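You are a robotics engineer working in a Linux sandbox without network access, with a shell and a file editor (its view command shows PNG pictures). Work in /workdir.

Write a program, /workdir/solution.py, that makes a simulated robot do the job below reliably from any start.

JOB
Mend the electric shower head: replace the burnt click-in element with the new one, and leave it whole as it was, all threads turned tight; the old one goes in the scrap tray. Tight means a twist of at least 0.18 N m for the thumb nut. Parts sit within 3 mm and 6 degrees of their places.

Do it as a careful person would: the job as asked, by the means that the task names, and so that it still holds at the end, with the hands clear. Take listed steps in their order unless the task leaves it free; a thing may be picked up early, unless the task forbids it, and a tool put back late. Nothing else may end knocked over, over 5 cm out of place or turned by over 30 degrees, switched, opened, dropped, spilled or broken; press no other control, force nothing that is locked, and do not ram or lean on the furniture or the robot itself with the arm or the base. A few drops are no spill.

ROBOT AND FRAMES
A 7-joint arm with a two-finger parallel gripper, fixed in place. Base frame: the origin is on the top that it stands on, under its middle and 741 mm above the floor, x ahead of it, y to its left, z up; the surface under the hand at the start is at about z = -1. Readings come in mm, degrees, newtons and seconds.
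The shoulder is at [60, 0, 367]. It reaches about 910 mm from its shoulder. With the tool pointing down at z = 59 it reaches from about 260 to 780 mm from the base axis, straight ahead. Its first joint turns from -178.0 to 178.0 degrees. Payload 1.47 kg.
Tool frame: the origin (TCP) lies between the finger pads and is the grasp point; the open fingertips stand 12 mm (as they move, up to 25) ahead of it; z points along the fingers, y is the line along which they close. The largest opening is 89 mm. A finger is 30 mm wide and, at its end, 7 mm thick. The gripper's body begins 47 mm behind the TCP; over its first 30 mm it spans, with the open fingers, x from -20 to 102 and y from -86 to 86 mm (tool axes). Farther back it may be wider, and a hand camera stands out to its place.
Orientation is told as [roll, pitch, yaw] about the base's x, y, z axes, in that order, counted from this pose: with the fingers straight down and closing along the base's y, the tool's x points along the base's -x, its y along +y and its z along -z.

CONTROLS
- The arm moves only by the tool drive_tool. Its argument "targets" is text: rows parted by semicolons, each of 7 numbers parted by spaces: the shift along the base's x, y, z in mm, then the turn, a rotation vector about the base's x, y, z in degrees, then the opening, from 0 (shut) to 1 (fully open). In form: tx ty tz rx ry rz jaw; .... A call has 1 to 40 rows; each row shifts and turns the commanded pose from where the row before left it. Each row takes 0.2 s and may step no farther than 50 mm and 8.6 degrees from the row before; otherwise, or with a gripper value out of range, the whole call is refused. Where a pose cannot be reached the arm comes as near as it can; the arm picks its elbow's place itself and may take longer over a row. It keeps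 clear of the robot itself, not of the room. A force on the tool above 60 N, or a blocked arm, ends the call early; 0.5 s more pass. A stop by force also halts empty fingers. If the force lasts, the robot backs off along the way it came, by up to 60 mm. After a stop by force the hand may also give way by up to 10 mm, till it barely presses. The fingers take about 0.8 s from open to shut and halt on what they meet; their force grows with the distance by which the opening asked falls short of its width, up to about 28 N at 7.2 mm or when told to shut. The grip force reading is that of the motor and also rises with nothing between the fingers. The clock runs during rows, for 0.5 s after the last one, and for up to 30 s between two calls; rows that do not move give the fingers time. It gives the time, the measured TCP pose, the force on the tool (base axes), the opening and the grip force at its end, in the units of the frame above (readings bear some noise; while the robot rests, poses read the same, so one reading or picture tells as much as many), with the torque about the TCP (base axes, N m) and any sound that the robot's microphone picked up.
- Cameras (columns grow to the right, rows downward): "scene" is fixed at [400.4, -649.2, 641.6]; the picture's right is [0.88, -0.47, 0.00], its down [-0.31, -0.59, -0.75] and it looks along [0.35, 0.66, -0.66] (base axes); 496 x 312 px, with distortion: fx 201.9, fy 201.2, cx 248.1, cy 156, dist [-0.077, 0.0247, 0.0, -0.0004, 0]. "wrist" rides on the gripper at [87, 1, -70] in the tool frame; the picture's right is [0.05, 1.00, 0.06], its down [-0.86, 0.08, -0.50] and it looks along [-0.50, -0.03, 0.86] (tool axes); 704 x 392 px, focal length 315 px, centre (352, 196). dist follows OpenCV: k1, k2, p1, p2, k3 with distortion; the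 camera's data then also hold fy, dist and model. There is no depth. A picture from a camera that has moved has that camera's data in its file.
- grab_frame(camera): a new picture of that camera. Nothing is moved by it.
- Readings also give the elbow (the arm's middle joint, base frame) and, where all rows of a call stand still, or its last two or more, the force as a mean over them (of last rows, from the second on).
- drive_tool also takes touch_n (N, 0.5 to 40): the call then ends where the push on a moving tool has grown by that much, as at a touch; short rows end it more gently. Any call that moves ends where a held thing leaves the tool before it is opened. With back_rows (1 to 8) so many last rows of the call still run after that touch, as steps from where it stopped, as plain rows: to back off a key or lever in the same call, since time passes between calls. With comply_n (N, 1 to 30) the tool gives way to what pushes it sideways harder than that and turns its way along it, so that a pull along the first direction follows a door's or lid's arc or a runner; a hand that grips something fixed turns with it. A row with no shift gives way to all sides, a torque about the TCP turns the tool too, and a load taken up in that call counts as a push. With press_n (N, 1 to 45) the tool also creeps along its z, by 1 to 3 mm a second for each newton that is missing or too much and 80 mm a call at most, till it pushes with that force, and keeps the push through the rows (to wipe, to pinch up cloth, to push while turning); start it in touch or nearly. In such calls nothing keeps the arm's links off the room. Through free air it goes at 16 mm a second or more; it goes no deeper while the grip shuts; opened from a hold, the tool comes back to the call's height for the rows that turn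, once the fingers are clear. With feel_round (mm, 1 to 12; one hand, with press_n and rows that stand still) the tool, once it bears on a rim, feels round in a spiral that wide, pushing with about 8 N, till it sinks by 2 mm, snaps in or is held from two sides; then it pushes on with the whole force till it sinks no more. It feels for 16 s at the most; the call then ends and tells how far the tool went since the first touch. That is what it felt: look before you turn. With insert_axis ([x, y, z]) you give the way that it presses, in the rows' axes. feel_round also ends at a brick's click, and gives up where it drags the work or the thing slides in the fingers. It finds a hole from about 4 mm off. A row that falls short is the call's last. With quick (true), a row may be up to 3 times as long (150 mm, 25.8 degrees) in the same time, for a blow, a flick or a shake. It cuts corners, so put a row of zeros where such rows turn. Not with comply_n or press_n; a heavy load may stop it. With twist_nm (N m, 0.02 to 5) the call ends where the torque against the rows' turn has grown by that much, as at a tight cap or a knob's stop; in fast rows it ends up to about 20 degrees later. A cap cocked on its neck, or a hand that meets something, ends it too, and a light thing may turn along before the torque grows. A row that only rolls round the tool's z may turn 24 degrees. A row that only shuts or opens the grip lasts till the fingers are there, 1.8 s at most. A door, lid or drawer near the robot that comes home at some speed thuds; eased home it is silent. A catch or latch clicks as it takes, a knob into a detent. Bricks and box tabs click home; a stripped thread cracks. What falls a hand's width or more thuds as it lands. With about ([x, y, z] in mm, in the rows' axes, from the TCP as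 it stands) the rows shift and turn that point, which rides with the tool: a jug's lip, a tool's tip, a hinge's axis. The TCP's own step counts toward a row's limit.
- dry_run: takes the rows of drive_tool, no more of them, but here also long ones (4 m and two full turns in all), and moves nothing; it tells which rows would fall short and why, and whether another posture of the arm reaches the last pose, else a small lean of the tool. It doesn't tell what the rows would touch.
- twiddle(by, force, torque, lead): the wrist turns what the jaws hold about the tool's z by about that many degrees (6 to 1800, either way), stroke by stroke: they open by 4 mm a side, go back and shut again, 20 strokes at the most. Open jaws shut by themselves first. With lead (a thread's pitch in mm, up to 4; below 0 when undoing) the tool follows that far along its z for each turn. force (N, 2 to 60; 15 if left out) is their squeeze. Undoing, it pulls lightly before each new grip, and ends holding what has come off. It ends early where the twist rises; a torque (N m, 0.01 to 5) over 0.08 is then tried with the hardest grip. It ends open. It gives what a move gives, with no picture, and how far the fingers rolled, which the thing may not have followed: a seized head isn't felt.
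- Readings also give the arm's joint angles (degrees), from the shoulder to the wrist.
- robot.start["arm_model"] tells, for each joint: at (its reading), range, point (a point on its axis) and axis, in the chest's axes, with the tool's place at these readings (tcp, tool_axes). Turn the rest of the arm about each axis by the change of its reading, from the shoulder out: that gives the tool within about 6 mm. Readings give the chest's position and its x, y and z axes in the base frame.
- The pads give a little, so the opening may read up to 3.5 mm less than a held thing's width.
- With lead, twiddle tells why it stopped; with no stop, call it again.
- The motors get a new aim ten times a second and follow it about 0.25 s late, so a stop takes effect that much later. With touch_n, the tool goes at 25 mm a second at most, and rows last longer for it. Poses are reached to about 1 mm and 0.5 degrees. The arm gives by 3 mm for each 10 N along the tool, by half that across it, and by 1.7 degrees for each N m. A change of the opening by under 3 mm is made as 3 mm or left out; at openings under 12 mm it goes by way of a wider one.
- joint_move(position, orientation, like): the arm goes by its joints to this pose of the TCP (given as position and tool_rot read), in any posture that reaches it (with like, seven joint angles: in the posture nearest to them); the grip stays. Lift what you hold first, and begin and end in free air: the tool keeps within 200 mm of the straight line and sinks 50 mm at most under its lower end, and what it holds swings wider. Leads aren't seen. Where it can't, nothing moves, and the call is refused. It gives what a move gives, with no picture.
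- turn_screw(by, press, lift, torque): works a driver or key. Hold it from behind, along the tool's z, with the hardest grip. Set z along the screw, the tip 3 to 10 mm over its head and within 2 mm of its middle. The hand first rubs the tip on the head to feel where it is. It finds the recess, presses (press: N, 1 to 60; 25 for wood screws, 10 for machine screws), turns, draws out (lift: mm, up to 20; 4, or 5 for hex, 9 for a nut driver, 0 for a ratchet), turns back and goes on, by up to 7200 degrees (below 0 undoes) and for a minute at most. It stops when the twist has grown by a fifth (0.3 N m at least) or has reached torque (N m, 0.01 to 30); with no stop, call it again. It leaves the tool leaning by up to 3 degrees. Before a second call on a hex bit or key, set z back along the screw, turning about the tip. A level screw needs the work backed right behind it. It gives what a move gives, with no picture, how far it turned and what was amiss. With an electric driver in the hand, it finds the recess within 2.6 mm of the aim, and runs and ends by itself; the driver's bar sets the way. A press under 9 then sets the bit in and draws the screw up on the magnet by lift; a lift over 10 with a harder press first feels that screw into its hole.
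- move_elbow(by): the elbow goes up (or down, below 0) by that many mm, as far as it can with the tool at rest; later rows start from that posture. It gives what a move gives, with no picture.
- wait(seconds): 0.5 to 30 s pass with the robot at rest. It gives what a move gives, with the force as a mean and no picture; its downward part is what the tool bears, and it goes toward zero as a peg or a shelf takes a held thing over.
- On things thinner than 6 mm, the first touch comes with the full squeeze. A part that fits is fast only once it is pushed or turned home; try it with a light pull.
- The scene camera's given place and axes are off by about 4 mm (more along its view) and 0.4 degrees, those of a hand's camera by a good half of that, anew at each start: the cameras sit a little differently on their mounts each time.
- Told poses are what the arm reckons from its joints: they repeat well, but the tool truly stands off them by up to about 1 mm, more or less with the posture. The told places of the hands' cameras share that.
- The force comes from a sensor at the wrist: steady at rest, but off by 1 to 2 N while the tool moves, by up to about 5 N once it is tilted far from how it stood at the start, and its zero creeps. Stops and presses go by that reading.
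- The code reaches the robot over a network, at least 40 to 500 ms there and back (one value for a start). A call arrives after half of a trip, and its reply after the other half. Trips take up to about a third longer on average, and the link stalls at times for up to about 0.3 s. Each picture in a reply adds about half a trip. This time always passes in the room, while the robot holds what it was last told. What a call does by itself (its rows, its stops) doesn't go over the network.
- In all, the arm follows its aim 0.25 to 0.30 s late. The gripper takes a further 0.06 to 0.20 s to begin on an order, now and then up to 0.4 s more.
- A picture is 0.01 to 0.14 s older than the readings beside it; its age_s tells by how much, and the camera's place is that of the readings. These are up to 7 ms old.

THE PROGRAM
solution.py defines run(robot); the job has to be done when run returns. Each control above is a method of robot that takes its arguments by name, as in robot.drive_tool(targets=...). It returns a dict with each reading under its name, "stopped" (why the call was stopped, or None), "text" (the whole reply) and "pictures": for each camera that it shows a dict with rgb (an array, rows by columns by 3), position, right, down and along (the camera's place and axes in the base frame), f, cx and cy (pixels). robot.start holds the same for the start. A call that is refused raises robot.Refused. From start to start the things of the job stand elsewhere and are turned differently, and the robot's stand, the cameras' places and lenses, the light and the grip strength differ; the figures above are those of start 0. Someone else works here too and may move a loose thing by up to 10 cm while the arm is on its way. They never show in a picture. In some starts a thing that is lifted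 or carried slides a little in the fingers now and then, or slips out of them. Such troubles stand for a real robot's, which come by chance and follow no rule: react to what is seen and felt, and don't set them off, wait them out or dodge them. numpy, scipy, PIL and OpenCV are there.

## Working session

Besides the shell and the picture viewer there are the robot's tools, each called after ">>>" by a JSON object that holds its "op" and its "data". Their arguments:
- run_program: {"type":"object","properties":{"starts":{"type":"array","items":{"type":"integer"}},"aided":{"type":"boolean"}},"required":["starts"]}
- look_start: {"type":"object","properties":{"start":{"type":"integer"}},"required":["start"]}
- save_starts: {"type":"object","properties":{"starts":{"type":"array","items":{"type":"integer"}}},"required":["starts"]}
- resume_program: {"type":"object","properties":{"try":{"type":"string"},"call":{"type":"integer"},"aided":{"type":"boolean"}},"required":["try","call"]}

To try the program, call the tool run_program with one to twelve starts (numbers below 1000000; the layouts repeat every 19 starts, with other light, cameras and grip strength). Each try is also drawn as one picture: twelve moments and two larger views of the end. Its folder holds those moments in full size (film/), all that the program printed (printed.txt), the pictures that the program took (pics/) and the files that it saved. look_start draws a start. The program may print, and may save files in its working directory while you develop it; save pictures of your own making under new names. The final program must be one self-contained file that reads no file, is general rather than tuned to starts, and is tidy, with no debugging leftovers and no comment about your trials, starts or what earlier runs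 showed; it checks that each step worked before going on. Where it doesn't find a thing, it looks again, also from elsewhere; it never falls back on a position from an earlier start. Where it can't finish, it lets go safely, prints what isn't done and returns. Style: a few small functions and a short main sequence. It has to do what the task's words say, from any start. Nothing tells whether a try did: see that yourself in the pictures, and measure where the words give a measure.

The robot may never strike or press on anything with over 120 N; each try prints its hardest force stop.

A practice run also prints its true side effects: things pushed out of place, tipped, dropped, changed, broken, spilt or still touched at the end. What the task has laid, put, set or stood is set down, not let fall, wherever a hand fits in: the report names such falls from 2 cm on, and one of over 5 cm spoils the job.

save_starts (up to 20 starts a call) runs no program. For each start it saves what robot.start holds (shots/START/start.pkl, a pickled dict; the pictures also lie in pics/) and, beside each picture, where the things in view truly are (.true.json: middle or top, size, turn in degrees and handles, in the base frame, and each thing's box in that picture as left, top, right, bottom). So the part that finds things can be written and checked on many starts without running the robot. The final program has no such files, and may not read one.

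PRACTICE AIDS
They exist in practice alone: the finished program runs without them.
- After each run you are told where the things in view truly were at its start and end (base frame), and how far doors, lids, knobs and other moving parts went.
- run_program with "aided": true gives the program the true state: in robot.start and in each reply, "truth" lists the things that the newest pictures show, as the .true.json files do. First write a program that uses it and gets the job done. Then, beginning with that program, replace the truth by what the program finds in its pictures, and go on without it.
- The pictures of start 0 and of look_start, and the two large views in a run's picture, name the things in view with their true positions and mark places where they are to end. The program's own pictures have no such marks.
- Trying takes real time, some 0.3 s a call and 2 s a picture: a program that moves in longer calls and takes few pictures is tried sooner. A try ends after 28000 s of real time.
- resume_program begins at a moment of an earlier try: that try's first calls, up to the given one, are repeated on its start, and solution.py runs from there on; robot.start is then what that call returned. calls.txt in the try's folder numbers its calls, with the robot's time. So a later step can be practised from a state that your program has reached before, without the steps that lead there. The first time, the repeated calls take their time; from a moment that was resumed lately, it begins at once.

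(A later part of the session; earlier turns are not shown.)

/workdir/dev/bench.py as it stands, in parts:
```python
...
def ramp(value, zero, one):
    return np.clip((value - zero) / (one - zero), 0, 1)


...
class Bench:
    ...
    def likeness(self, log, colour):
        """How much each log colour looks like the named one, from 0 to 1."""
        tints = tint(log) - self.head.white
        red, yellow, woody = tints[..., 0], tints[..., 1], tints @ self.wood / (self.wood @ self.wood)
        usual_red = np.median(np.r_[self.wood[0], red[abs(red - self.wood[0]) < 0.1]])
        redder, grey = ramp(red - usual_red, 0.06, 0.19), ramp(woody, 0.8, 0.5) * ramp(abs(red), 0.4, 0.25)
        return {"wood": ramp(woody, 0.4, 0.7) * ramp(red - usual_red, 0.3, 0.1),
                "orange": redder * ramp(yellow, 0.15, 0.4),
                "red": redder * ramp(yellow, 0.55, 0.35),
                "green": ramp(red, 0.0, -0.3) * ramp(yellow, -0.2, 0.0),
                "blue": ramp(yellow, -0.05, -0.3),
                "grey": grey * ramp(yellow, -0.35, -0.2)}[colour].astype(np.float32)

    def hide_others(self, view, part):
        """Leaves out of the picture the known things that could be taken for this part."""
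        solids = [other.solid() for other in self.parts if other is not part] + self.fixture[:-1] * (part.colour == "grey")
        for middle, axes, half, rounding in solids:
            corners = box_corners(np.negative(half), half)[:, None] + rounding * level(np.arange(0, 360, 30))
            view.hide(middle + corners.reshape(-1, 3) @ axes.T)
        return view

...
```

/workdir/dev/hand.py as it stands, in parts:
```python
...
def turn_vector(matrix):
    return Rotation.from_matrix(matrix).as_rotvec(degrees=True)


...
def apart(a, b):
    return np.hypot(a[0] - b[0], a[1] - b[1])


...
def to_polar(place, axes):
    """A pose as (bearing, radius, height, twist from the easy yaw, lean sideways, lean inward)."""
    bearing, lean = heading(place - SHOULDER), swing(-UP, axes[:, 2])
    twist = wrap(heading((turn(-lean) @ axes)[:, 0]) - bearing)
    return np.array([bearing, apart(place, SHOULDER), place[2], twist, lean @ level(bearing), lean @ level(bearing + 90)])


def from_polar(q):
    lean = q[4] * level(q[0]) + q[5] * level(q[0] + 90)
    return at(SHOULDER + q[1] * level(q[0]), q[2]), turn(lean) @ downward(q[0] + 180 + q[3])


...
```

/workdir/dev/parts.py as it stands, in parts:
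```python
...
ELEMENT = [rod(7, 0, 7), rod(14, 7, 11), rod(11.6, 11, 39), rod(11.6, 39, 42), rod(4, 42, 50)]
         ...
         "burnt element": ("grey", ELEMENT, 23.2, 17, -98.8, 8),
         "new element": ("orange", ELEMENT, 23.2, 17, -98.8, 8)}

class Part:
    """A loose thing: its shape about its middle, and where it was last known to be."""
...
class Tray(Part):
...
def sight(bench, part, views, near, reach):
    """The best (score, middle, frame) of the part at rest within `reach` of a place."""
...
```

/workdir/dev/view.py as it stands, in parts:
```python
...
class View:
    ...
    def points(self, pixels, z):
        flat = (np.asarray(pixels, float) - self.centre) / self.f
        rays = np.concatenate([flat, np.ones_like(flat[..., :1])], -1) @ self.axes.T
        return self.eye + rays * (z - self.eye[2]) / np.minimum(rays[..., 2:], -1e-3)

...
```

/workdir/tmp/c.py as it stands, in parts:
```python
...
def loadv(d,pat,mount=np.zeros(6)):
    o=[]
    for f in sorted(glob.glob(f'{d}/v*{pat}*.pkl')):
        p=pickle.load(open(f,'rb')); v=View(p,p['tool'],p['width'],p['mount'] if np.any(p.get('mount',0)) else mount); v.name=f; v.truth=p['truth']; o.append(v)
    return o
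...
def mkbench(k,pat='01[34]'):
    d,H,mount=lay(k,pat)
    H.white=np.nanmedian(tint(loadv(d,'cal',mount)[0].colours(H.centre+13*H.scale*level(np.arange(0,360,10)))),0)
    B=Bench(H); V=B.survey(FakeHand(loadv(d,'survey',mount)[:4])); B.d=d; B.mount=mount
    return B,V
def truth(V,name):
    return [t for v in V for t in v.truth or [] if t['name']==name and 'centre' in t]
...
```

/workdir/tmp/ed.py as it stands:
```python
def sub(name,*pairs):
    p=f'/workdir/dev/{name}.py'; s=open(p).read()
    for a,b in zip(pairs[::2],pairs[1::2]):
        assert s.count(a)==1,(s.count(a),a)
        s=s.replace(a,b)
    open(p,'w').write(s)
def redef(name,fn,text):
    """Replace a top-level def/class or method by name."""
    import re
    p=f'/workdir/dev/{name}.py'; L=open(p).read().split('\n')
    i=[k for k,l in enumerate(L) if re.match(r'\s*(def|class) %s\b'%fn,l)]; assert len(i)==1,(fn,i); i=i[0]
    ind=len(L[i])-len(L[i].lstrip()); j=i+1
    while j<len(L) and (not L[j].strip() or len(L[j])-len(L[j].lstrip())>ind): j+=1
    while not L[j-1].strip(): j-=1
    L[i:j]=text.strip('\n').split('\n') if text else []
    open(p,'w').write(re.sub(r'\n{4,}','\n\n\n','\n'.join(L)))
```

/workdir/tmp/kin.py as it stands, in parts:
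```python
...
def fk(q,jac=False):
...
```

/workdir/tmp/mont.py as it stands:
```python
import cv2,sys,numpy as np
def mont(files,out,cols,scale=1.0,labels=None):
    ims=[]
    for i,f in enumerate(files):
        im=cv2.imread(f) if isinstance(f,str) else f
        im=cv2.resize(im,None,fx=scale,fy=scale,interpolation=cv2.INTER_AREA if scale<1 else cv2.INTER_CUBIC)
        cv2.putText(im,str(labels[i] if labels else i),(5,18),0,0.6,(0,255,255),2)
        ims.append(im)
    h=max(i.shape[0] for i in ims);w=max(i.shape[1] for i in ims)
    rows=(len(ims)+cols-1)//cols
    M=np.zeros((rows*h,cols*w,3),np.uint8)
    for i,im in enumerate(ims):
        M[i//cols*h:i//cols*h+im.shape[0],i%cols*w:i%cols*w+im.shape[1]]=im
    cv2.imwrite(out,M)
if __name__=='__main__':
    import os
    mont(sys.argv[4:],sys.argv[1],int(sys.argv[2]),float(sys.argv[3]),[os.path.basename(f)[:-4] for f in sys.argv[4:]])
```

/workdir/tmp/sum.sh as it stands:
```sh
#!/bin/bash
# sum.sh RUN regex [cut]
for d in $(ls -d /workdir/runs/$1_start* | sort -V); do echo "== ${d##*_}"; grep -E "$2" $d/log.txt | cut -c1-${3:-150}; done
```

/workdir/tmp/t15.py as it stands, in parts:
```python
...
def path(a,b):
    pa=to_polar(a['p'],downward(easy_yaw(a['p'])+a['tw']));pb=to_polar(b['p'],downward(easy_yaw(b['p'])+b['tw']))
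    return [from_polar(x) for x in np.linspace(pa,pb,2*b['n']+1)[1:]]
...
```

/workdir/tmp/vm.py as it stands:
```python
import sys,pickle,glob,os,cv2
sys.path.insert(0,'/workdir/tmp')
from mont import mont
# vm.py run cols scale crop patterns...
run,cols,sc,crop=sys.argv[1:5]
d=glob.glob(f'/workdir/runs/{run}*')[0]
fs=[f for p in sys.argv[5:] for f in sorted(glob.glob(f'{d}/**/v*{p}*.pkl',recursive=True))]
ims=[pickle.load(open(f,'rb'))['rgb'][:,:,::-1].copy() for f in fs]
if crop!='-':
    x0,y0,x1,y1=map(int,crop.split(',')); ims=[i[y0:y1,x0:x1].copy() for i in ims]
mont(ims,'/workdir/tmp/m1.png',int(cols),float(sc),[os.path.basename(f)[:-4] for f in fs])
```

```bash
cd /workdir && cat > tmp/t16.py <<'EOF'
exec(open('/workdir/tmp/kin.py').read())
def ik(p,R,like):
    return optimize.least_squares(lambda q:np.r_[fk(q)[0]-p,5*turn_vector(fk(q)[1]@R.T),.02*(q-like)],like).x
def canon(x): return ik(*from_polar(x),np.array([x[0],20,0,120,0,35,-x[3]]))
def dev(a,b,qa=None):
    a=np.array(a,float);b=np.array(b,float);qa=canon(a) if qa is None else qa;qb=canon(b)
    pol=[from_polar(x) for x in np.linspace(a,b,200)];P=np.array([p for p,_ in pol])
    d=[]
    for q in np.linspace(qa,qb,11):
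        p,R=fk(q); i=np.linalg.norm(P-p,axis=1).argmin(); d.append(np.r_[p-P[i],np.degrees(np.arccos(min(1,R[:,2]@pol[i][1][:,2])))])
    d=np.array(d); print(qa.round(),qb.round(),'dev',d[np.linalg.norm(d[:,:3],axis=1).argmax()].round(1))
for r1,r2,z in ((280,640,200),(280,460,200),(460,640,200),(280,640,60),(400,700,100),(280,460,60)): dev([0,r1,z,0,0,0],[0,r2,z,0,0,0])
dev([0,450,100,0,0,0],[0,450,100,0,0,-45]);dev([0,450,100,0,0,0],[0,450,100,0,0,30]);dev([0,450,100,0,0,0],[0,450,100,0,0,-25]);dev([0,450,100,0,0,0],[0,450,100,90,45,0]);dev([0,450,100,0,0,0],[0,450,100,45,22,0]);dev([0,450,100,45,22,0],[0,450,100,90,45,0])
dev([0,450,100,0,0,-30],[0,450,100,30,22,-39]);dev([0,450,100,-30,-12,-25],[0,450,100,30,12,-25])
for q in ([-11,55,65,96,-54,66,-88],[-24,19,50,129,-22,40,-104],[17,39,24,100,-21,46,133],[-63,48,90,132,-56,64,-80]):
    q=np.array(q,float);a=to_polar(*fk(q));dev(a,a,q);dev(a,[a[0]-40,300,a[2],0,0,0],q)
EOF
python tmp/t16.py; grep -h -B1 JUMP runs/031_*/log.txt | grep "^  m" | sed -E 's/ n .* j / /' | cut -c1-60| head -50 | paste - -
```

```text
[  0. -26.   0. 165.   0.  41.   0.] [ 0. 40. -0. 80.  0. 59.  0.] dev [-0.5  0.  44.   0. ]
[  0. -26.   0. 165.   0.  41.   0.] [ -0.   9.   0. 129.  -0.  42.   0.] dev [-0.   0.  13.3  0. ]
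[ -0.   9.   0. 129.  -0.  42.   0.] [ 0. 40. -0. 80.  0. 59.  0.] dev [ 0.4 -0.   7.6  0. ]
[  0.  11.  -0. 166.  -0.   3.   0.] [ 0. 54. -0. 81.  0. 45.  0.] dev [-0.8 -0.  -2.9  0. ]
[  0.  15.   0. 144.  -0.  22.   0.] [ 0. 65. -0. 55.  0. 61. -0.] dev [ 0.6 -0.   5.7  0. ]
[  0.  11.  -0. 166.  -0.   3.   0.] [  0.  29.  -0. 130.  -0.  21.   0.] dev [-0.4 -0.  -0.8  0. ]
[  0.  21.  -0. 133.  -0.  26.   0.] [  0.  36.  -0. 155.   0. -57.  -0.] dev [ 20.5   0.  -30.8  22.5]
[  0.  21.  -0. 133.  -0.  26.   0.] [  0.  39.  -0. 100.   0.  71.   0.] dev [ 4.8 -0.  -8.  15. ]
[  0.  21.  -0. 133.  -0.  26.   0.] [  0.  21.  -0. 151.   0. -17.  -0.] dev [ 5.2  0.  -9.2 12.5]
[  0.  21.  -0. 133.  -0.  26.   0.] [ -34.   33.   17.  121.   43.   52. -143.] dev [-21.4 -12.8 -20.9  20.5]
[  0.  21.  -0. 133.  -0.  26.   0.] [-21.  24.  14. 129.  30.  34. -79.] dev [-4.7 -3.8 -4.6 10.4]
[-21.  24.  14. 129.  30.  34. -79.] [ -34.   33.   17.  121.   43.   52. -143.] dev [-4.7 -0.8 -5.8 11. ]
[  0.  24.  -0. 153.   0. -27.  -0.] [-39.  38.  16. 149. -43. -41. -17.] dev [  2.4  -4.2 -13.9   9.4]
[ 41.  27. -29. 150.  22. -15.  25.] [-41.  27.  29. 150. -22. -15. -25.] dev [-19.9  -0.  -40.1  13.2]
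[-11.  55.  65.  96. -54.  66. -88.] [  38.   32.    0.  100.    0.   49. -119.] dev [-44.7  -5.2 -60.1   9.9]
[-11.  55.  65.  96. -54.  66. -88.] [ -2. -16.   0. 162.   0.  33.   0.] dev [-44.1  13.7 -41.6  14.5]
[ -24.   19.   50.  129.  -22.   40. -104.] [  25.   12.    0.  130.    1.   37. -120.] dev [ -7.3  -3.4 -15.1   2.5]
[ -24.   19.   50.  129.  -22.   40. -104.] [-14. -16.   0. 162.   0.  34.   0.] dev [ -4.6   1.5 -14.5   6. ]
[ 17.  39.  24. 100. -21.  46. 133.] [ 38.  36.  -0. 101.  -0.  44. 120.] dev [-4.1 -1.8 -7.   1.1]
[ 17.  39.  24. 100. -21.  46. 133.] [ -2.  -6.   0. 164.  -0.  22.   0.] dev [ 1.1 -0.1  6.3  2.4]
[-63.  48.  90. 132. -56.  64. -80.] [  20.    3.    0.  137.   -0.   41. -120.] dev [-75.2 -14.4 -98.6  20.4]
[-63.  48.  90. 132. -56.  64. -80.] [-20. -21.   0. 161.   0.  40.   0.] dev [-62.8  35.2 -94.7  25.3]
  m t 3.2 34 -34 0 145 0 41 0  	  m t 216.6 -109 -15 135 97 12 72 112  
  m t 220.0 -1 9 1 101 0 70 0  	  m t 3.4 30 -34 1 144 1 42 -1  
  m t 208.1 -45 38 140 136 -24 76 -99  	  m t 211.7 8 8 1 101 0 70 0  
  m t 3.9 -22 -34 0 144 0 42 0  	  m t 3.5 35 -34 0 144 0 42 0  
  m t 290.4 -42 34 134 132 -25 75 45  	  m t 293.4 4 9 24 106 -4 66 1 the held thing left the tool;
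  m t 3.5 46 -34 1 144 0 42 0  	  m t 4.3 3 -34 0 144 0 42 0  
  m t 4.0 -1 -34 -1 145 -1 41 1  	  m t 316.9 -154 58 141 144 -32 87 -4  
  m t 321.4 -8 9 3 101 -1 70 1  	  m t 426.7 -55 32 134 131 -24 74 29  
  m t 430.2 -7 9 3 101 0 71 0  	  m t 3.5 20 -34 0 145 1 42 0  
  m t 3.4 -35 -34 -1 144 -1 42 1  	  m t 312.3 -168 42 126 130 -33 79 150  
  m t 316.1 -101 8 3 101 0 70 0  	  m t 4.3 16 -34 0 145 0 42 0  
  m t 3.8 -11 -34 0 144 0 42 0  	  m t 207.6 -107 41 158 144 -15 75 9  
  m t 211.5 -41 9 -1 101 0 70 0  	  m t 4.1 -5 -34 0 145 0 42 0  
  m t 478.6 -68 30 141 133 -20 73 21  	  m t 482.7 -18 8 0 101 0 70 0  
```

```bash
cd /workdir && grep -h -B1 "elbow=1" runs/03[01]_*/log.txt | grep "^  m" | sed -E 's/ n .* j / /; s/out of.*/OOR/' | cut -c1-60| head -50 | paste - -; grep -l "left the tool" runs/031*/log.txt; grep -h -B5 -A9 "left the tool" runs/031*/log.txt | cut -c1-220
```

```text
  m t 109.9 0 32 56 146 -80 23 58  	  m t 111.7 50 17 10 152 -33 2 25 st_torque: [0.02, -0.04, -
  m t 85.5 53 54 -63 126 81 44 -52  	  m t 87.3 8 27 -15 132 28 13 -21 st_torque: [-0.05, 0.01, -
  m t 59.8 -75 59 135 144 -42 80 33  	  m t 61.3 -118 39 163 147 -12 63 5 torque: [-0.04, -0.02, -
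  m t 65.0 -155 57 139 153 -43 62 29  	  m t 66.2 -171 48 151 155 -28 53 17 _torque: [0.0, 0.0, -0.
  m t 108.8 -142 -39 135 127 63 27 -46  	  m t 110.1 -167 -29 161 130 34 15 -27 torque: [-0.01, -0.09
  m t 76.8 44 50 -36 111 40 35 78  	  m t 78.2 24 42 -16 113 12 28 96 ist_torque: [-0.05, 0.01, 
  m t 154.5 -11 28 47 142 -68 19 50  	  m t 156.0 8 21 29 144 -51 10 39 ist_torque: [-0.01, -0.1, 
  m t 111.8 -9 33 64 149 103 -40 -38  	  m t 113.1 11 22 43 146 118 -28 -49 st_torque: [-0.01, 0.02
  m t 68.8 32 45 -32 114 43 34 100  	  m t 69.9 19 40 -19 115 26 28 111 OOR
  m t 214.1 -86 -50 92 100 51 82 87  	  m t 215.6 -109 -18 135 104 14 64 110 OOR
  m t 69.5 28 41 -19 118 46 25 93  	  m t 70.6 22 39 -13 118 39 22 98 OOR
  m t 312.1 -152 35 124 165 -43 46 17  	  m t 313.4 -172 26 147 167 -24 38 2 OOR
  m t 117.7 -2 34 58 146 -81 24 58  	  m t 119.3 38 18 20 150 -49 5 37 OOR
  m t 297.3 56 27 18 146 -42 12 54  	  m t 298.7 68 25 9 148 -24 8 40 OOR
  m t 155.0 71 37 -46 107 33 51 98  	  m t 156.3 59 31 -31 108 21 47 106 OOR
  m t 81.2 21 52 -35 103 24 46 120  	  m t 82.5 10 46 -22 104 8 43 130 OOR
  m t 146.1 -27 17 51 159 -89 10 68  	  m t 147.5 -9 13 33 160 -87 4 68 OOR
  m t 150.0 -9 13 33 160 -87 4 68  	  m t 152.3 37 10 -11 162 -75 -5 60 OOR
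  m t 211.0 38 -25 -44 130 -15 80 15  	  m t 212.3 34 -23 -40 130 -13 80 13 OOR
  m t 82.1 30 50 -35 104 23 46 120  	  m t 83.3 19 46 -22 105 7 44 130 OOR
  m t 313.6 -160 38 122 164 -44 47 -7  	  m t 314.8 -175 29 138 166 -30 40 -18 OOR
  m t 292.3 -107 39 87 137 -51 54 -50  	  m t 293.7 -101 12 79 140 -19 39 -73 OOR
  m t 309.6 -169 28 114 144 -33 53 145  	  m t 310.7 -174 24 118 144 -28 51 141 OOR
  m t 375.9 -63 -43 71 160 54 53 -38  	  m t 377.5 -24 -20 29 163 16 35 -10 OOR
  m t 358.2 -72 44 43 92 -34 58 15  	  m t 360.0 -48 36 13 94 -10 51 1 OOR
runs/031_start12/log.txt
runs/031_start3/log.txt
  m t 283.9 n 4 touch=5 p 474.0 295.0 137.7 d -0.6 -0.4 0.2 tw 120 ln 0 F -0.6 -0.3 -0.2 Tz 0.0 w 25.2 j -21 46 62 116 -53 53 -85  
drop cost thumb nut 0.5
  m t 284.9 n 1  p 474.3 295.3 170.6 d -0.3 -0.1 0.3 tw 120 ln 0 F -0.2 0.1 -0.1 Tz -0.01 w 25.2 j -24 43 66 116 -49 56 -87  
  m t 288.2 n 12  p 108.8 357.2 170.6 d -0.4 -0.4 0.3 tw -22 ln 0 F -0.2 -0.4 -0.5 Tz 0.0 w 25.2 j -28 11 108 150 -19 34 36  
  m t 290.4 n 7  p 108.8 356.8 361.1 d -0.3 -0.7 1.1 tw -22 ln 0 F -0.1 -0.4 0.2 Tz -0.01 w 25.2 j -42 34 134 132 -25 75 45  
  m t 293.4 n 0 JUMP=1 p 521.6 226.3 334.0 d 0.0 0.0 0.0 tw 2 ln 0 F 4.3 -2.2 -0.5 Tz 0.0 w 0.0 j 4 9 24 106 -4 66 1 the held thing left the tool; the commanded pose is now the measured one thud
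  m t 297.3 n 15  p 105.8 360.2 35.9 d -3.4 2.6 -2.4 tw -22 ln 0 F -0.4 -0.5 0.2 Tz 0.0 w 0.0 j 56 27 18 146 -42 12 54  
  m t 298.7 n 0 elbow=1 p 105.9 360.4 36.1 d 0.1 0.2 0.2 tw -22 ln 0 F -0.6 -0.8 0.1 Tz -0.01 w 0.0 j 68 25 9 148 -24 8 40 out of reach, approached as far as the arm can: row 1 chest position: [0.2, -0.0, 366.9] chest ax
  m t 299.6 n 1  p 109.3 358.4 38.4 d 0.1 0.8 0.1 tw -22 ln 0 F -0.5 -0.9 -0.1 Tz 0.0 w 0.0 j 67 24 10 148 -24 8 40  
  m t 304.1 n 17 touch=1.5 p 109.7 358.3 15.2 d 0.5 0.6 0.0 tw -22 ln 0 F -0.5 -0.4 0.5 Tz 0.01 w 0.0 j 71 29 5 147 -26 5 42 TOUCH 17 
  m t 305.4 n 1 touch=1.5 p 109.7 358.2 15.2 d 0.5 0.5 0.0 tw -22 ln 0 F -0.4 -0.6 0.5 Tz 0.0 w 0.0 j 71 29 5 147 -26 5 42 TOUCH 1: 
set down thumb nut -7.13
  m t 306.7 n 1  p 109.7 358.7 15.9 d 0.5 1.0 0.7 tw -22 ln 0 F -1.1 0.5 2.5 Tz 0.02 w 15.6 j 71 29 5 147 -26 5 42  
  m t 308.1 n 3  p 109.3 357.0 60.4 d 0.1 -0.7 0.2 tw -22 ln 0 F -0.6 -0.6 -0.1 Tz 0.0 w 16.1 j 63 19 14 150 -21 12 37  
SHOT 23 parked thumb nut true-thought [209.9  -77.44 106.42] yaw 131.0 tilt 0
--
SEEN 16 new element 0.89 [ 181.83 -526.62    5.32] pin 147 from last 0.0 err [0.83 0.38 0.32] yaw 147.0 tilt 94
  m t 71.3 n 9 touch=4 p 179.0 -525.3 22.8 d -0.5 -0.2 -0.0 tw 44 ln 23 F 0.3 -0.1 0.3 Tz 0.01 w 42.8 j -73 54 1 88 -18 57 -27  
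  m t 72.6 n 1  p 179.1 -525.2 22.8 d -0.4 -0.1 -0.0 tw 44 ln 23 F 0.4 0.1 0.3 Tz 0.01 w 24.8 j -73 54 1 88 -18 57 -27  
  m t 74.3 n 5  p 178.7 -524.2 67.6 d -0.8 0.9 -0.2 tw 44 ln 23 F 0.4 0.2 -0.3 Tz 0.02 w 24.8 j -74 48 3 90 -18 61 -28  
drop cost new element 6.33
  m t 75.9 n 8  p 90.0 -527.3 54.7 d 0.0 0.0 0.0 tw 24 ln 21 F -0.1 0.0 0.2 Tz 0.0 w 0.0 j -82 49 -2 90 -7 61 -17 stopped in row 4: the held thing left the tool; the commanded pose is now the measured one 
MISSED the part slipped out of the fingers
  m t 77.2 n 1  p 90.4 -527.4 54.8 d 0.4 -0.1 0.1 tw 24 ln 21 F 0.2 0.0 0.1 Tz 0.0 w 16.0 j -82 49 -2 90 -7 61 -17  
  m t 78.9 n 5  p 101.0 -507.1 101.7 d 0.2 0.2 0.1 tw -1 ln 10 F 0.0 0.6 0.2 Tz 0.0 w 88.7 j -83 26 -2 129 3 15 -1  
SEEN 17 new element 0.43 [ 108.87 -510.18    5.32] pin 169 from last 26.6 err [-33.13  17.82  -0.68] yaw -142.0 tilt 95
  m t 81.3 n 2  p 153.7 -520.1 117.0 d -0.4 -0.4 0.4 tw -1 ln 10 F -0.2 0.4 0.2 Tz 0.01 w 88.7 j -78 26 -2 125 1 20 1  
SEEN 18 new element 0.80 [ 142.87 -527.43    5.32] pin 133 from last 51.3 err [ 0.87  0.57 -0.68] yaw -142.0 tilt 95
grip cost new element 4.02
  m t 84.0 n 5  p 139.4 -524.2 89.6 d -0.6 0.1 -0.1 tw 34 ln 7 F 0.0 0.1 0.2 Tz 0.0 w 43.2 j -82 36 2 107 -7 43 -28  
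  m t 85.0 n 1  p 140.3 -524.9 65.9 d 0.3 -0.6 0.2 tw 34 ln 7 F -0.1 0.2 0.0 Tz 0.01 w 43.2 j -83 40 3 106 -9 41 -26  
```

```bash
cd /workdir && grep -v "^  m" runs/031_start15/log.txt | cut -c1-140 | sed -n 5,40p; python tmp/vm.py 031_start15 3 0.7 - 038 039 042; tmp/sum.sh 031 "SHOT|MISSED" 110 | grep -v "has moved"
```

```text
SEEN 13 scrap tray 0.98 [339.42  56.15   6.68] up from last 1.0 err [1.42 0.15 0.68] yaw 160.0 tilt 0
SEEN 14 new element 0.82 [701.48 287.13   6.19] pin 50 from last 1.2 err [0.48 0.13 0.19] yaw 51.0 tilt 94
STEP stand 64.2
SEEN 15 new element 0.79 [700.98 287.13   6.19] pin 51 from last 0.5 err [-0.02  0.13  0.19] yaw 51.0 tilt 94
grip cost new element 3.51
SEEN 16 new element 0.76 [700.98 287.13   6.19] pin 51 from last 0.0 err [-0.02  0.13  0.19] yaw 51.0 tilt 94
drop cost new element 9.87
set down new element -0.0
SHOT 17 parked new element true-thought [ 0.    0.13 -0.19] yaw -144.0 tilt 94
SEEN 18 new element 0.74 [ 565.   -123.63    6.19] pin -143 from last 0.5 err [-0.    0.37  0.19] yaw -144.0 tilt 94
grip cost new element 3.51
SEEN 19 new element 0.83 [ 565.   -123.63    6.19] pin -143 from last 0.0 err [-0.    0.37  0.19] yaw -144.0 tilt 94
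drop cost new element 6.32
set down new element 0.1
SHOT 20 parked new element true-thought [-0.14  0.05 -0.28] yaw 166.0 tilt 94
SEEN 21 new element 0.82 [ 564.14 -123.55    6.19] pin 166 from last 0.5 err [0.14 0.45 0.19] yaw 166.0 tilt 94
grip cost new element 1.86
SEEN 22 new element 0.70 [ 564.14 -123.55    6.19] pin 166 from last 0.0 err [0.14 0.45 0.19] yaw 166.0 tilt 94
drop cost new element 1.43
set down new element -0.54
SHOT 23 parked new element true-thought [-0.91 -0.2   0.29] yaw 30.0 tilt 0
SEEN 24 new element 0.47 [296.91 212.95  19.33] up from last 0.8 err [0.91 0.95 0.33] yaw 30.0 tilt 0
SEEN 25 new element 0.49 [297.41 212.95  19.33] up from last 0.9 err [1.41 0.95 0.33] yaw 30.0 tilt 0
SEEN 26 new element 0.47 [297.41 212.95  19.33] up from last 0.9 err [1.41 0.95 0.33] yaw 30.0 tilt 0
wide new element 0.52 [296.5  212.92  19.33]
SEEN 28 new element 0.47 [297.   213.67  19.33] up from last 1.5 err [1.   1.67 0.33] yaw 30.0 tilt 0
SEEN 29 new element 0.46 [280.75 194.92   6.19] pin -128 from last 23.7 err [-15.25 -17.08 -12.81] yaw 30.0 tilt 0
SEEN 30 new element 0.67 [296.25 212.92  19.33] up from last 1.0 err [0.25 0.92 0.33] yaw 30.0 tilt 0
wide new element 0.03 [  99.91 -128.9    19.33]
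wide new element 0.0 [834.96 150.16   6.19]
wide new element 0.01 [717.06 225.03   6.19]
wide new element 0.0 [176.82  11.82   6.19]
wide new element 0.46 [298.13 212.52   6.19]
wide new element 0.84 [297.07 213.86  19.33]
SEEN 37 new element 0.48 [297.07 213.36  19.33] up from last 1.2 err [1.07 1.36 0.33] yaw 30.0 tilt 0
SEEN 38 new element 0.48 [297.07 213.36  19.33] up from last 1.2 err [1.07 1.36 0.33] yaw 30.0 tilt 0
== start0
SHOT 17 parked new element true-thought [ 0.62 -0.91 -0.09] yaw -131.0 tilt 94
SHOT 20 parked new element true-thought [ 0.29 -0.6  -0.08] yaw 179.0 tilt 94
SHOT 23 parked new element true-thought [-0.65 -1.29 -0.59] yaw -15.0 tilt 0
SHOT 25 parked thumb nut true-thought [ 0.81 -0.46 -1.21] yaw -179.0 tilt 0
SHOT 26 parked thumb nut true-thought [ 0.8  -0.37 -1.21] yaw 122.0 tilt 0
SHOT 27 parked thumb nut true-thought [ 1.43 -0.03  1.29] yaw 125.0 tilt 0
SHOT 28 inside spray plate true-thought [  5.14 -19.13   0.55] yaw 14.0 tilt 0
== start1
SHOT 17 parked new element true-thought [-0.55  1.09 -0.22] yaw -121.0 tilt 94
SHOT 20 parked new element true-thought [1.59 0.36 0.07] yaw -171.0 tilt 94
SHOT 23 parked new element true-thought [ 0.57 -0.56 -0.04] yaw -15.0 tilt 0
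SHOT 25 parked thumb nut true-thought [0.83 1.18 0.38] yaw 163.0 tilt 0
== start3
MISSED the part slipped out of the fingers
SHOT 20 parked new element true-thought [-0.54 -0.46  0.97] yaw 167.0 tilt 95
SHOT 23 parked new element true-thought [-0.1  -0.66 -0.75] yaw -164.0 tilt 0
SHOT 25 parked thumb nut true-thought [-0.55  0.54 -2.02] yaw -15.0 tilt 0
SHOT 26 parked thumb nut true-thought [0.66 0.36 0.58] yaw 46.0 tilt 0
SHOT 27 parked thumb nut true-thought [ 0.09 -0.19  0.58] yaw -130.0 tilt 0
SHOT 28 inside spray plate true-thought [-21.    -1.6    0.72] yaw -87.0 tilt 0
== start5
SHOT 17 parked new element true-thought [-0.14 -0.25  0.57] yaw -160.0 tilt 94
SHOT 20 parked new element true-thought [ 0.91 -1.37  0.26] yaw 149.0 tilt 94
SHOT 23 parked new element true-thought [ 0.78 -1.85 -0.75] yaw -45.0 tilt 0
SHOT 25 parked thumb nut true-thought [ 1.06 -0.81 -0.08] yaw -7.0 tilt 0
SHOT 26 parked thumb nut true-thought [ 0.1  -0.86  1.12] yaw -168.0 tilt 0
SHOT 27 parked thumb nut true-thought [ 0.73 -1.92  1.12] yaw 169.0 tilt 0
SHOT 28 inside spray plate true-thought [ -2.77 -19.4    0.4 ] yaw -11.0 tilt 0
== start6
SHOT 17 parked new element true-thought [-0.63 -0.14  0.29] yaw -172.0 tilt 94
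SHOT 20 parked new element true-thought [ 0.08  0.15 -0.21] yaw 138.0 tilt 94
SHOT 23 parked new element true-thought [ 0.34  0.23 -1.11] yaw -74.0 tilt 0
SHOT 25 parked thumb nut true-thought [ 0.39  1.59 -0.61] yaw -152.0 tilt 0
== start9
SHOT 17 parked new element true-thought [-0.77 -0.86  0.22] yaw -66.0 tilt 94
SHOT 20 parked new element true-thought [-0.66  0.02 -0.38] yaw -116.0 tilt 94
SHOT 23 parked new element true-thought [-1.68 -0.1  -0.85] yaw -60.0 tilt 0
SHOT 25 parked thumb nut true-thought [-1.42  0.66 -1.28] yaw -128.0 tilt 0
SHOT 26 parked thumb nut true-thought [-1.02  1.13  0.32] yaw 143.0 tilt 0
SHOT 27 parked thumb nut true-thought [-1.23 -0.75 -1.98] yaw 29.0 tilt 0
SHOT 28 inside spray plate true-thought [ -4.35 -19.28  -0.44] yaw -12.0 tilt 0
== start11
SHOT 17 parked new element true-thought [ 0.27 -0.01  0.02] yaw 159.0 tilt 94
SHOT 20 parked new element true-thought [0.32 0.32 0.03] yaw -22.0 tilt 0
SHOT 22 parked thumb nut true-thought [0.88 0.12 0.18] yaw -43.0 tilt 0
SHOT 23 parked thumb nut true-thought [ 0.15  0.4  -0.52] yaw -14.0 tilt 0
SHOT 24 parked thumb nut true-thought [ 0.37 -0.69  1.38] yaw 59.0 tilt 0
SHOT 25 inside spray plate true-thought [ -4.37 -18.25   0.9 ] yaw -15.0 tilt 0
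== start12
SHOT 17 parked new element true-thought [-0.53 -0.69  0.59] yaw -179.0 tilt 94
SHOT 20 parked new element true-thought [ 0.72 -0.19 -1.18] yaw 31.0 tilt 0
SHOT 22 parked thumb nut true-thought [-0.54 -0.3   0.63] yaw 80.0 tilt 0
SHOT 23 parked thumb nut true-thought [209.9  -77.44 106.42] yaw 131.0 tilt 0
SHOT 24 parked thumb nut true-thought [-0.68 -0.32  2.03] yaw -175.0 tilt 0
SHOT 25 inside spray plate true-thought [  1.58 -19.17   0.6 ] yaw 5.0 tilt 0
== start13
SHOT 17 parked new element true-thought [-0.28  0.59  0.32] yaw 106.0 tilt 94
SHOT 20 parked new element true-thought [0.49 0.2  0.33] yaw -164.0 tilt 94
SHOT 23 parked new element true-thought [-0.5   0.15 -0.2 ] yaw -177.0 tilt 0
SHOT 25 parked thumb nut true-thought [0.49 0.3  0.08] yaw -138.0 tilt 0
SHOT 26 parked thumb nut true-thought [-0.49 -0.41  2.57] yaw 48.0 tilt 0
SHOT 27 parked thumb nut true-thought [-0.51  1.39 -1.02] yaw 73.0 tilt 0
SHOT 28 inside spray plate true-thought [  5.07 -19.74   0.78] yaw 13.0 tilt 0
== start15
SHOT 17 parked new element true-thought [ 0.    0.13 -0.19] yaw -144.0 tilt 94
SHOT 20 parked new element true-thought [-0.14  0.05 -0.28] yaw 166.0 tilt 94
SHOT 23 parked new element true-thought [-0.91 -0.2   0.29] yaw 30.0 tilt 0
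== start17
SHOT 17 parked new element true-thought [ 0.51 -0.2   1.02] yaw -135.0 tilt 94
SHOT 20 parked new element true-thought [0.83 0.11 0.72] yaw 175.0 tilt 94
SHOT 23 parked new element true-thought [ 0.91 -0.76 -0.97] yaw -15.0 tilt 0
SHOT 25 parked thumb nut true-thought [-0.2   0.87  0.49] yaw 178.0 tilt 0
SHOT 26 parked thumb nut true-thought [ 0.65  0.12 -0.51] yaw -159.0 tilt 0
SHOT 27 parked thumb nut true-thought [0.9  1.64 1.59] yaw -50.0 tilt 0
SHOT 28 inside spray plate true-thought [  0.59 -19.1    0.43] yaw 0.0 tilt 0
== start18
SHOT 17 parked new element true-thought [ 0.77 -0.04  0.08] yaw 170.0 tilt 94
SHOT 20 parked new element true-thought [ 0.36 -0.25 -0.74] yaw -35.0 tilt 0
SHOT 22 parked thumb nut true-thought [-0.87  0.19  1.4 ] yaw -53.0 tilt 0
SHOT 23 parked thumb nut true-thought [0.19 0.34 0.21] yaw -67.0 tilt 0
SHOT 24 parked thumb nut true-thought [-0.99 -0.61  0.5 ] yaw 24.0 tilt 0
SHOT 25 inside spray plate true-thought [  3.75 -19.57   0.86] yaw 10.0 tilt 0
```

View /workdir/tmp/m1.png

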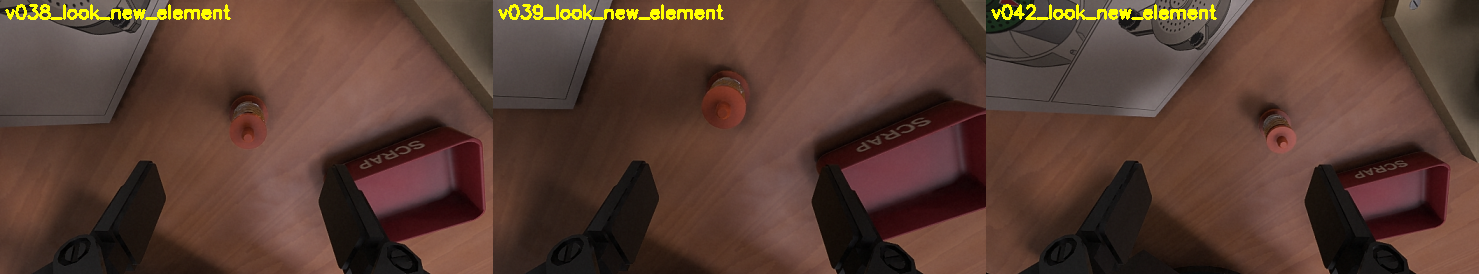

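```bash
cd /workdir && cat > tmp/p.py <<'EOF'
exec(open('/workdir/tmp/ed.py').read())
sub('bench','''                "orange": redder * ramp(yellow, 0.15, 0.4),
                "red": redder * ramp(yellow, 0.55, 0.35),
''','''                "red": ramp(red - usual_red, 0.06, 0.19),
''','''        redder, grey = ramp(red - usual_red, 0.06, 0.19), ramp(woody, 0.8, 0.5) * ramp(abs(red), 0.4, 0.25)
''','','"grey": grey * ramp','"grey": ramp(woody, 0.8, 0.5) * ramp(abs(red), 0.4, 0.25) * ramp')
sub('parts','("orange", ELEMENT','("red", ELEMENT')
EOF
python tmp/p.py; cat > tmp/t13.py <<'EOF'
exec(open('/workdir/tmp/c.py').read())
LOG=lambda *a:None
def one(d):
    run,k=os.path.basename(d).split('_start')
    B,V=mkbench(k,run); E=Part('new element',B.head); T=Tray(); out=[]
    c=np.array(truth(V,'scrap tray')[0]['centre'])
    o=max([sight(B,T,[v],v.points(v.centre,B.top),300) for v in V],key=lambda o:o[0]); out.append('Tw %.2f/%.0f'%(o[0],apart(o[1],c)))
    for v in loadv(B.d,'look_scrap')[-1:]:
        o=sight(B,T,[v],c,16); out.append('T %.2f/%.1f'%(o[0],apart(o[1],c))); T.middle,T.frame=o[1:]
    B.parts.append(T)
    for v in loadv(B.d,'look_new')[1:7]:
        t=truth([v],'new element')
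        if not t: continue
        c=np.array(t[0]['centre']); o=sight(B,E,[B.hide_others(v,E)],c,16)
        out.append('%.2f/%.1f/%s%s'%(o[0],apart(o[1],c),'U' if o[2][2,2]>.7 else 'L','U' if t[0]['tilt']<30 else 'L'))
    c=np.array(truth(V,'new element')[0]['centre'])
    o=[sight(B,E,[B.hide_others(v,E)],v.points(v.centre,B.top),300) for v in V]
    return ' '.join([k,*out,'|',*['%.2f/%.0f'%(a[0],apart(a[1],c)) for a in o if a[0]>.45]])
from multiprocessing import Pool
print('\n'.join(Pool(4).map(one,sorted(glob.glob('/workdir/runs/%s_*'%sys.argv[1])))))
EOF
nproc; python tmp/t13.py '03[01]'
```

```text
2
10 Tw 0.98/2 T 0.98/0.0 0.78/1.8/LL 0.77/0.0/LL 0.94/0.5/UU | 0.84/3 0.73/2
12 Tw 0.91/2 T 0.96/1.4 0.83/1.2/LL 0.84/0.7/LL 0.98/0.9/UU | 0.87/1 0.88/1 0.67/8
13 Tw 0.99/1 T 0.99/0.0 0.80/0.5/LL 0.78/0.8/LL 0.80/1.3/LL 0.95/0.5/UU | 0.68/26 0.82/1
14 Tw 0.98/2 T 0.98/1.0 0.81/1.1/LL 0.85/0.0/LL 0.98/0.7/UU | 0.73/2 0.83/1 0.85/1
16 Tw 0.97/2 T 0.99/1.4 0.83/0.7/LL 0.77/0.5/LL 0.94/0.9/UU | 0.74/7 0.76/1
18 Tw 0.95/1 T 0.92/0.0 0.86/1.3/LL 0.86/1.3/LL 0.81/1.8/LL | 0.77/1
2 Tw 0.94/2 T 0.96/2.0 0.82/1.1/LL 0.82/1.2/LL 0.97/1.1/UU | 0.83/1 0.81/3
4 Tw 0.98/2 T 0.98/1.0 0.88/0.0/LL 0.81/0.7/LL 0.98/0.0/UU | 0.82/0 0.78/2
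7 Tw 0.95/2 T 0.97/2.2 0.83/1.8/LL 0.83/1.1/LL 0.83/1.3/LL 0.98/2.0/UU | 0.80/2
8 Tw 0.98/1 T 0.98/1.4 0.75/0.9/LL 0.75/0.5/LL 0.97/0.0/UU | 0.63/780 0.62/16 0.79/1 0.78/1
0 Tw 0.96/2 T 0.97/1.0 0.79/1.3/LL 0.77/1.1/LL 0.79/0.9/LL 0.95/1.2/UU | 0.73/0 0.73/1
1 Tw 0.98/1 T 0.95/1.4 0.91/0.5/LL 0.74/1.5/LL 0.81/1.3/LL 0.98/0.9/UU | 0.77/0 0.83/1
11 Tw 0.98/1 T 0.98/1.0 0.88/0.7/LL 0.82/0.7/LL 0.97/0.0/UU | 0.82/2 0.86/1 0.78/1
12 Tw 0.89/1 T 0.96/1.0 0.83/1.5/LL 0.83/0.9/LL 0.97/0.9/UU | 0.86/1 0.89/2 0.68/8
13 Tw 0.99/1 T 0.99/0.0 0.79/0.7/LL 0.76/0.7/LL 0.79/0.5/LL 0.96/0.5/UU | 0.70/27 0.80/1
15 Tw 0.93/2 T 0.98/1.0 0.84/0.0/LL 0.80/0.5/LL 0.83/0.7/LL 0.97/0.0/UU 0.98/0.9/UU 0.97/0.9/UU | 0.81/1
17 Tw 0.97/0 T 0.98/0.0 0.84/0.9/LL 0.83/1.2/LL 0.83/1.2/LL 0.94/1.8/UU | 0.63/14 0.84/1
18 Tw 0.95/1 T 0.97/0.0 0.86/1.1/LL 0.80/1.3/LL 0.98/1.1/UU | 0.77/1
3 Tw 0.98/3 T 0.98/2.0 0.86/0.7/LL 0.83/1.3/LL 0.84/0.9/LL 0.86/1.3/LL 0.97/1.1/UU | 0.51/31 0.88/0 0.84/1
5 Tw 0.91/2 T 0.96/1.4 0.83/0.5/LL 0.77/1.3/LL 0.80/1.8/LL 0.96/0.9/UU | 0.88/1 0.85/2
6 Tw 0.98/3 T 0.97/0.0 0.83/0.6/LL 0.83/1.3/LL 0.82/0.9/LL 0.95/0.7/UU | 0.84/1 0.80/1
9 Tw 0.96/3 T 0.98/1.4 0.86/0.9/LL 0.82/0.8/LL 0.83/1.2/LL 0.97/1.3/UU | 0.66/37 0.83/1
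```

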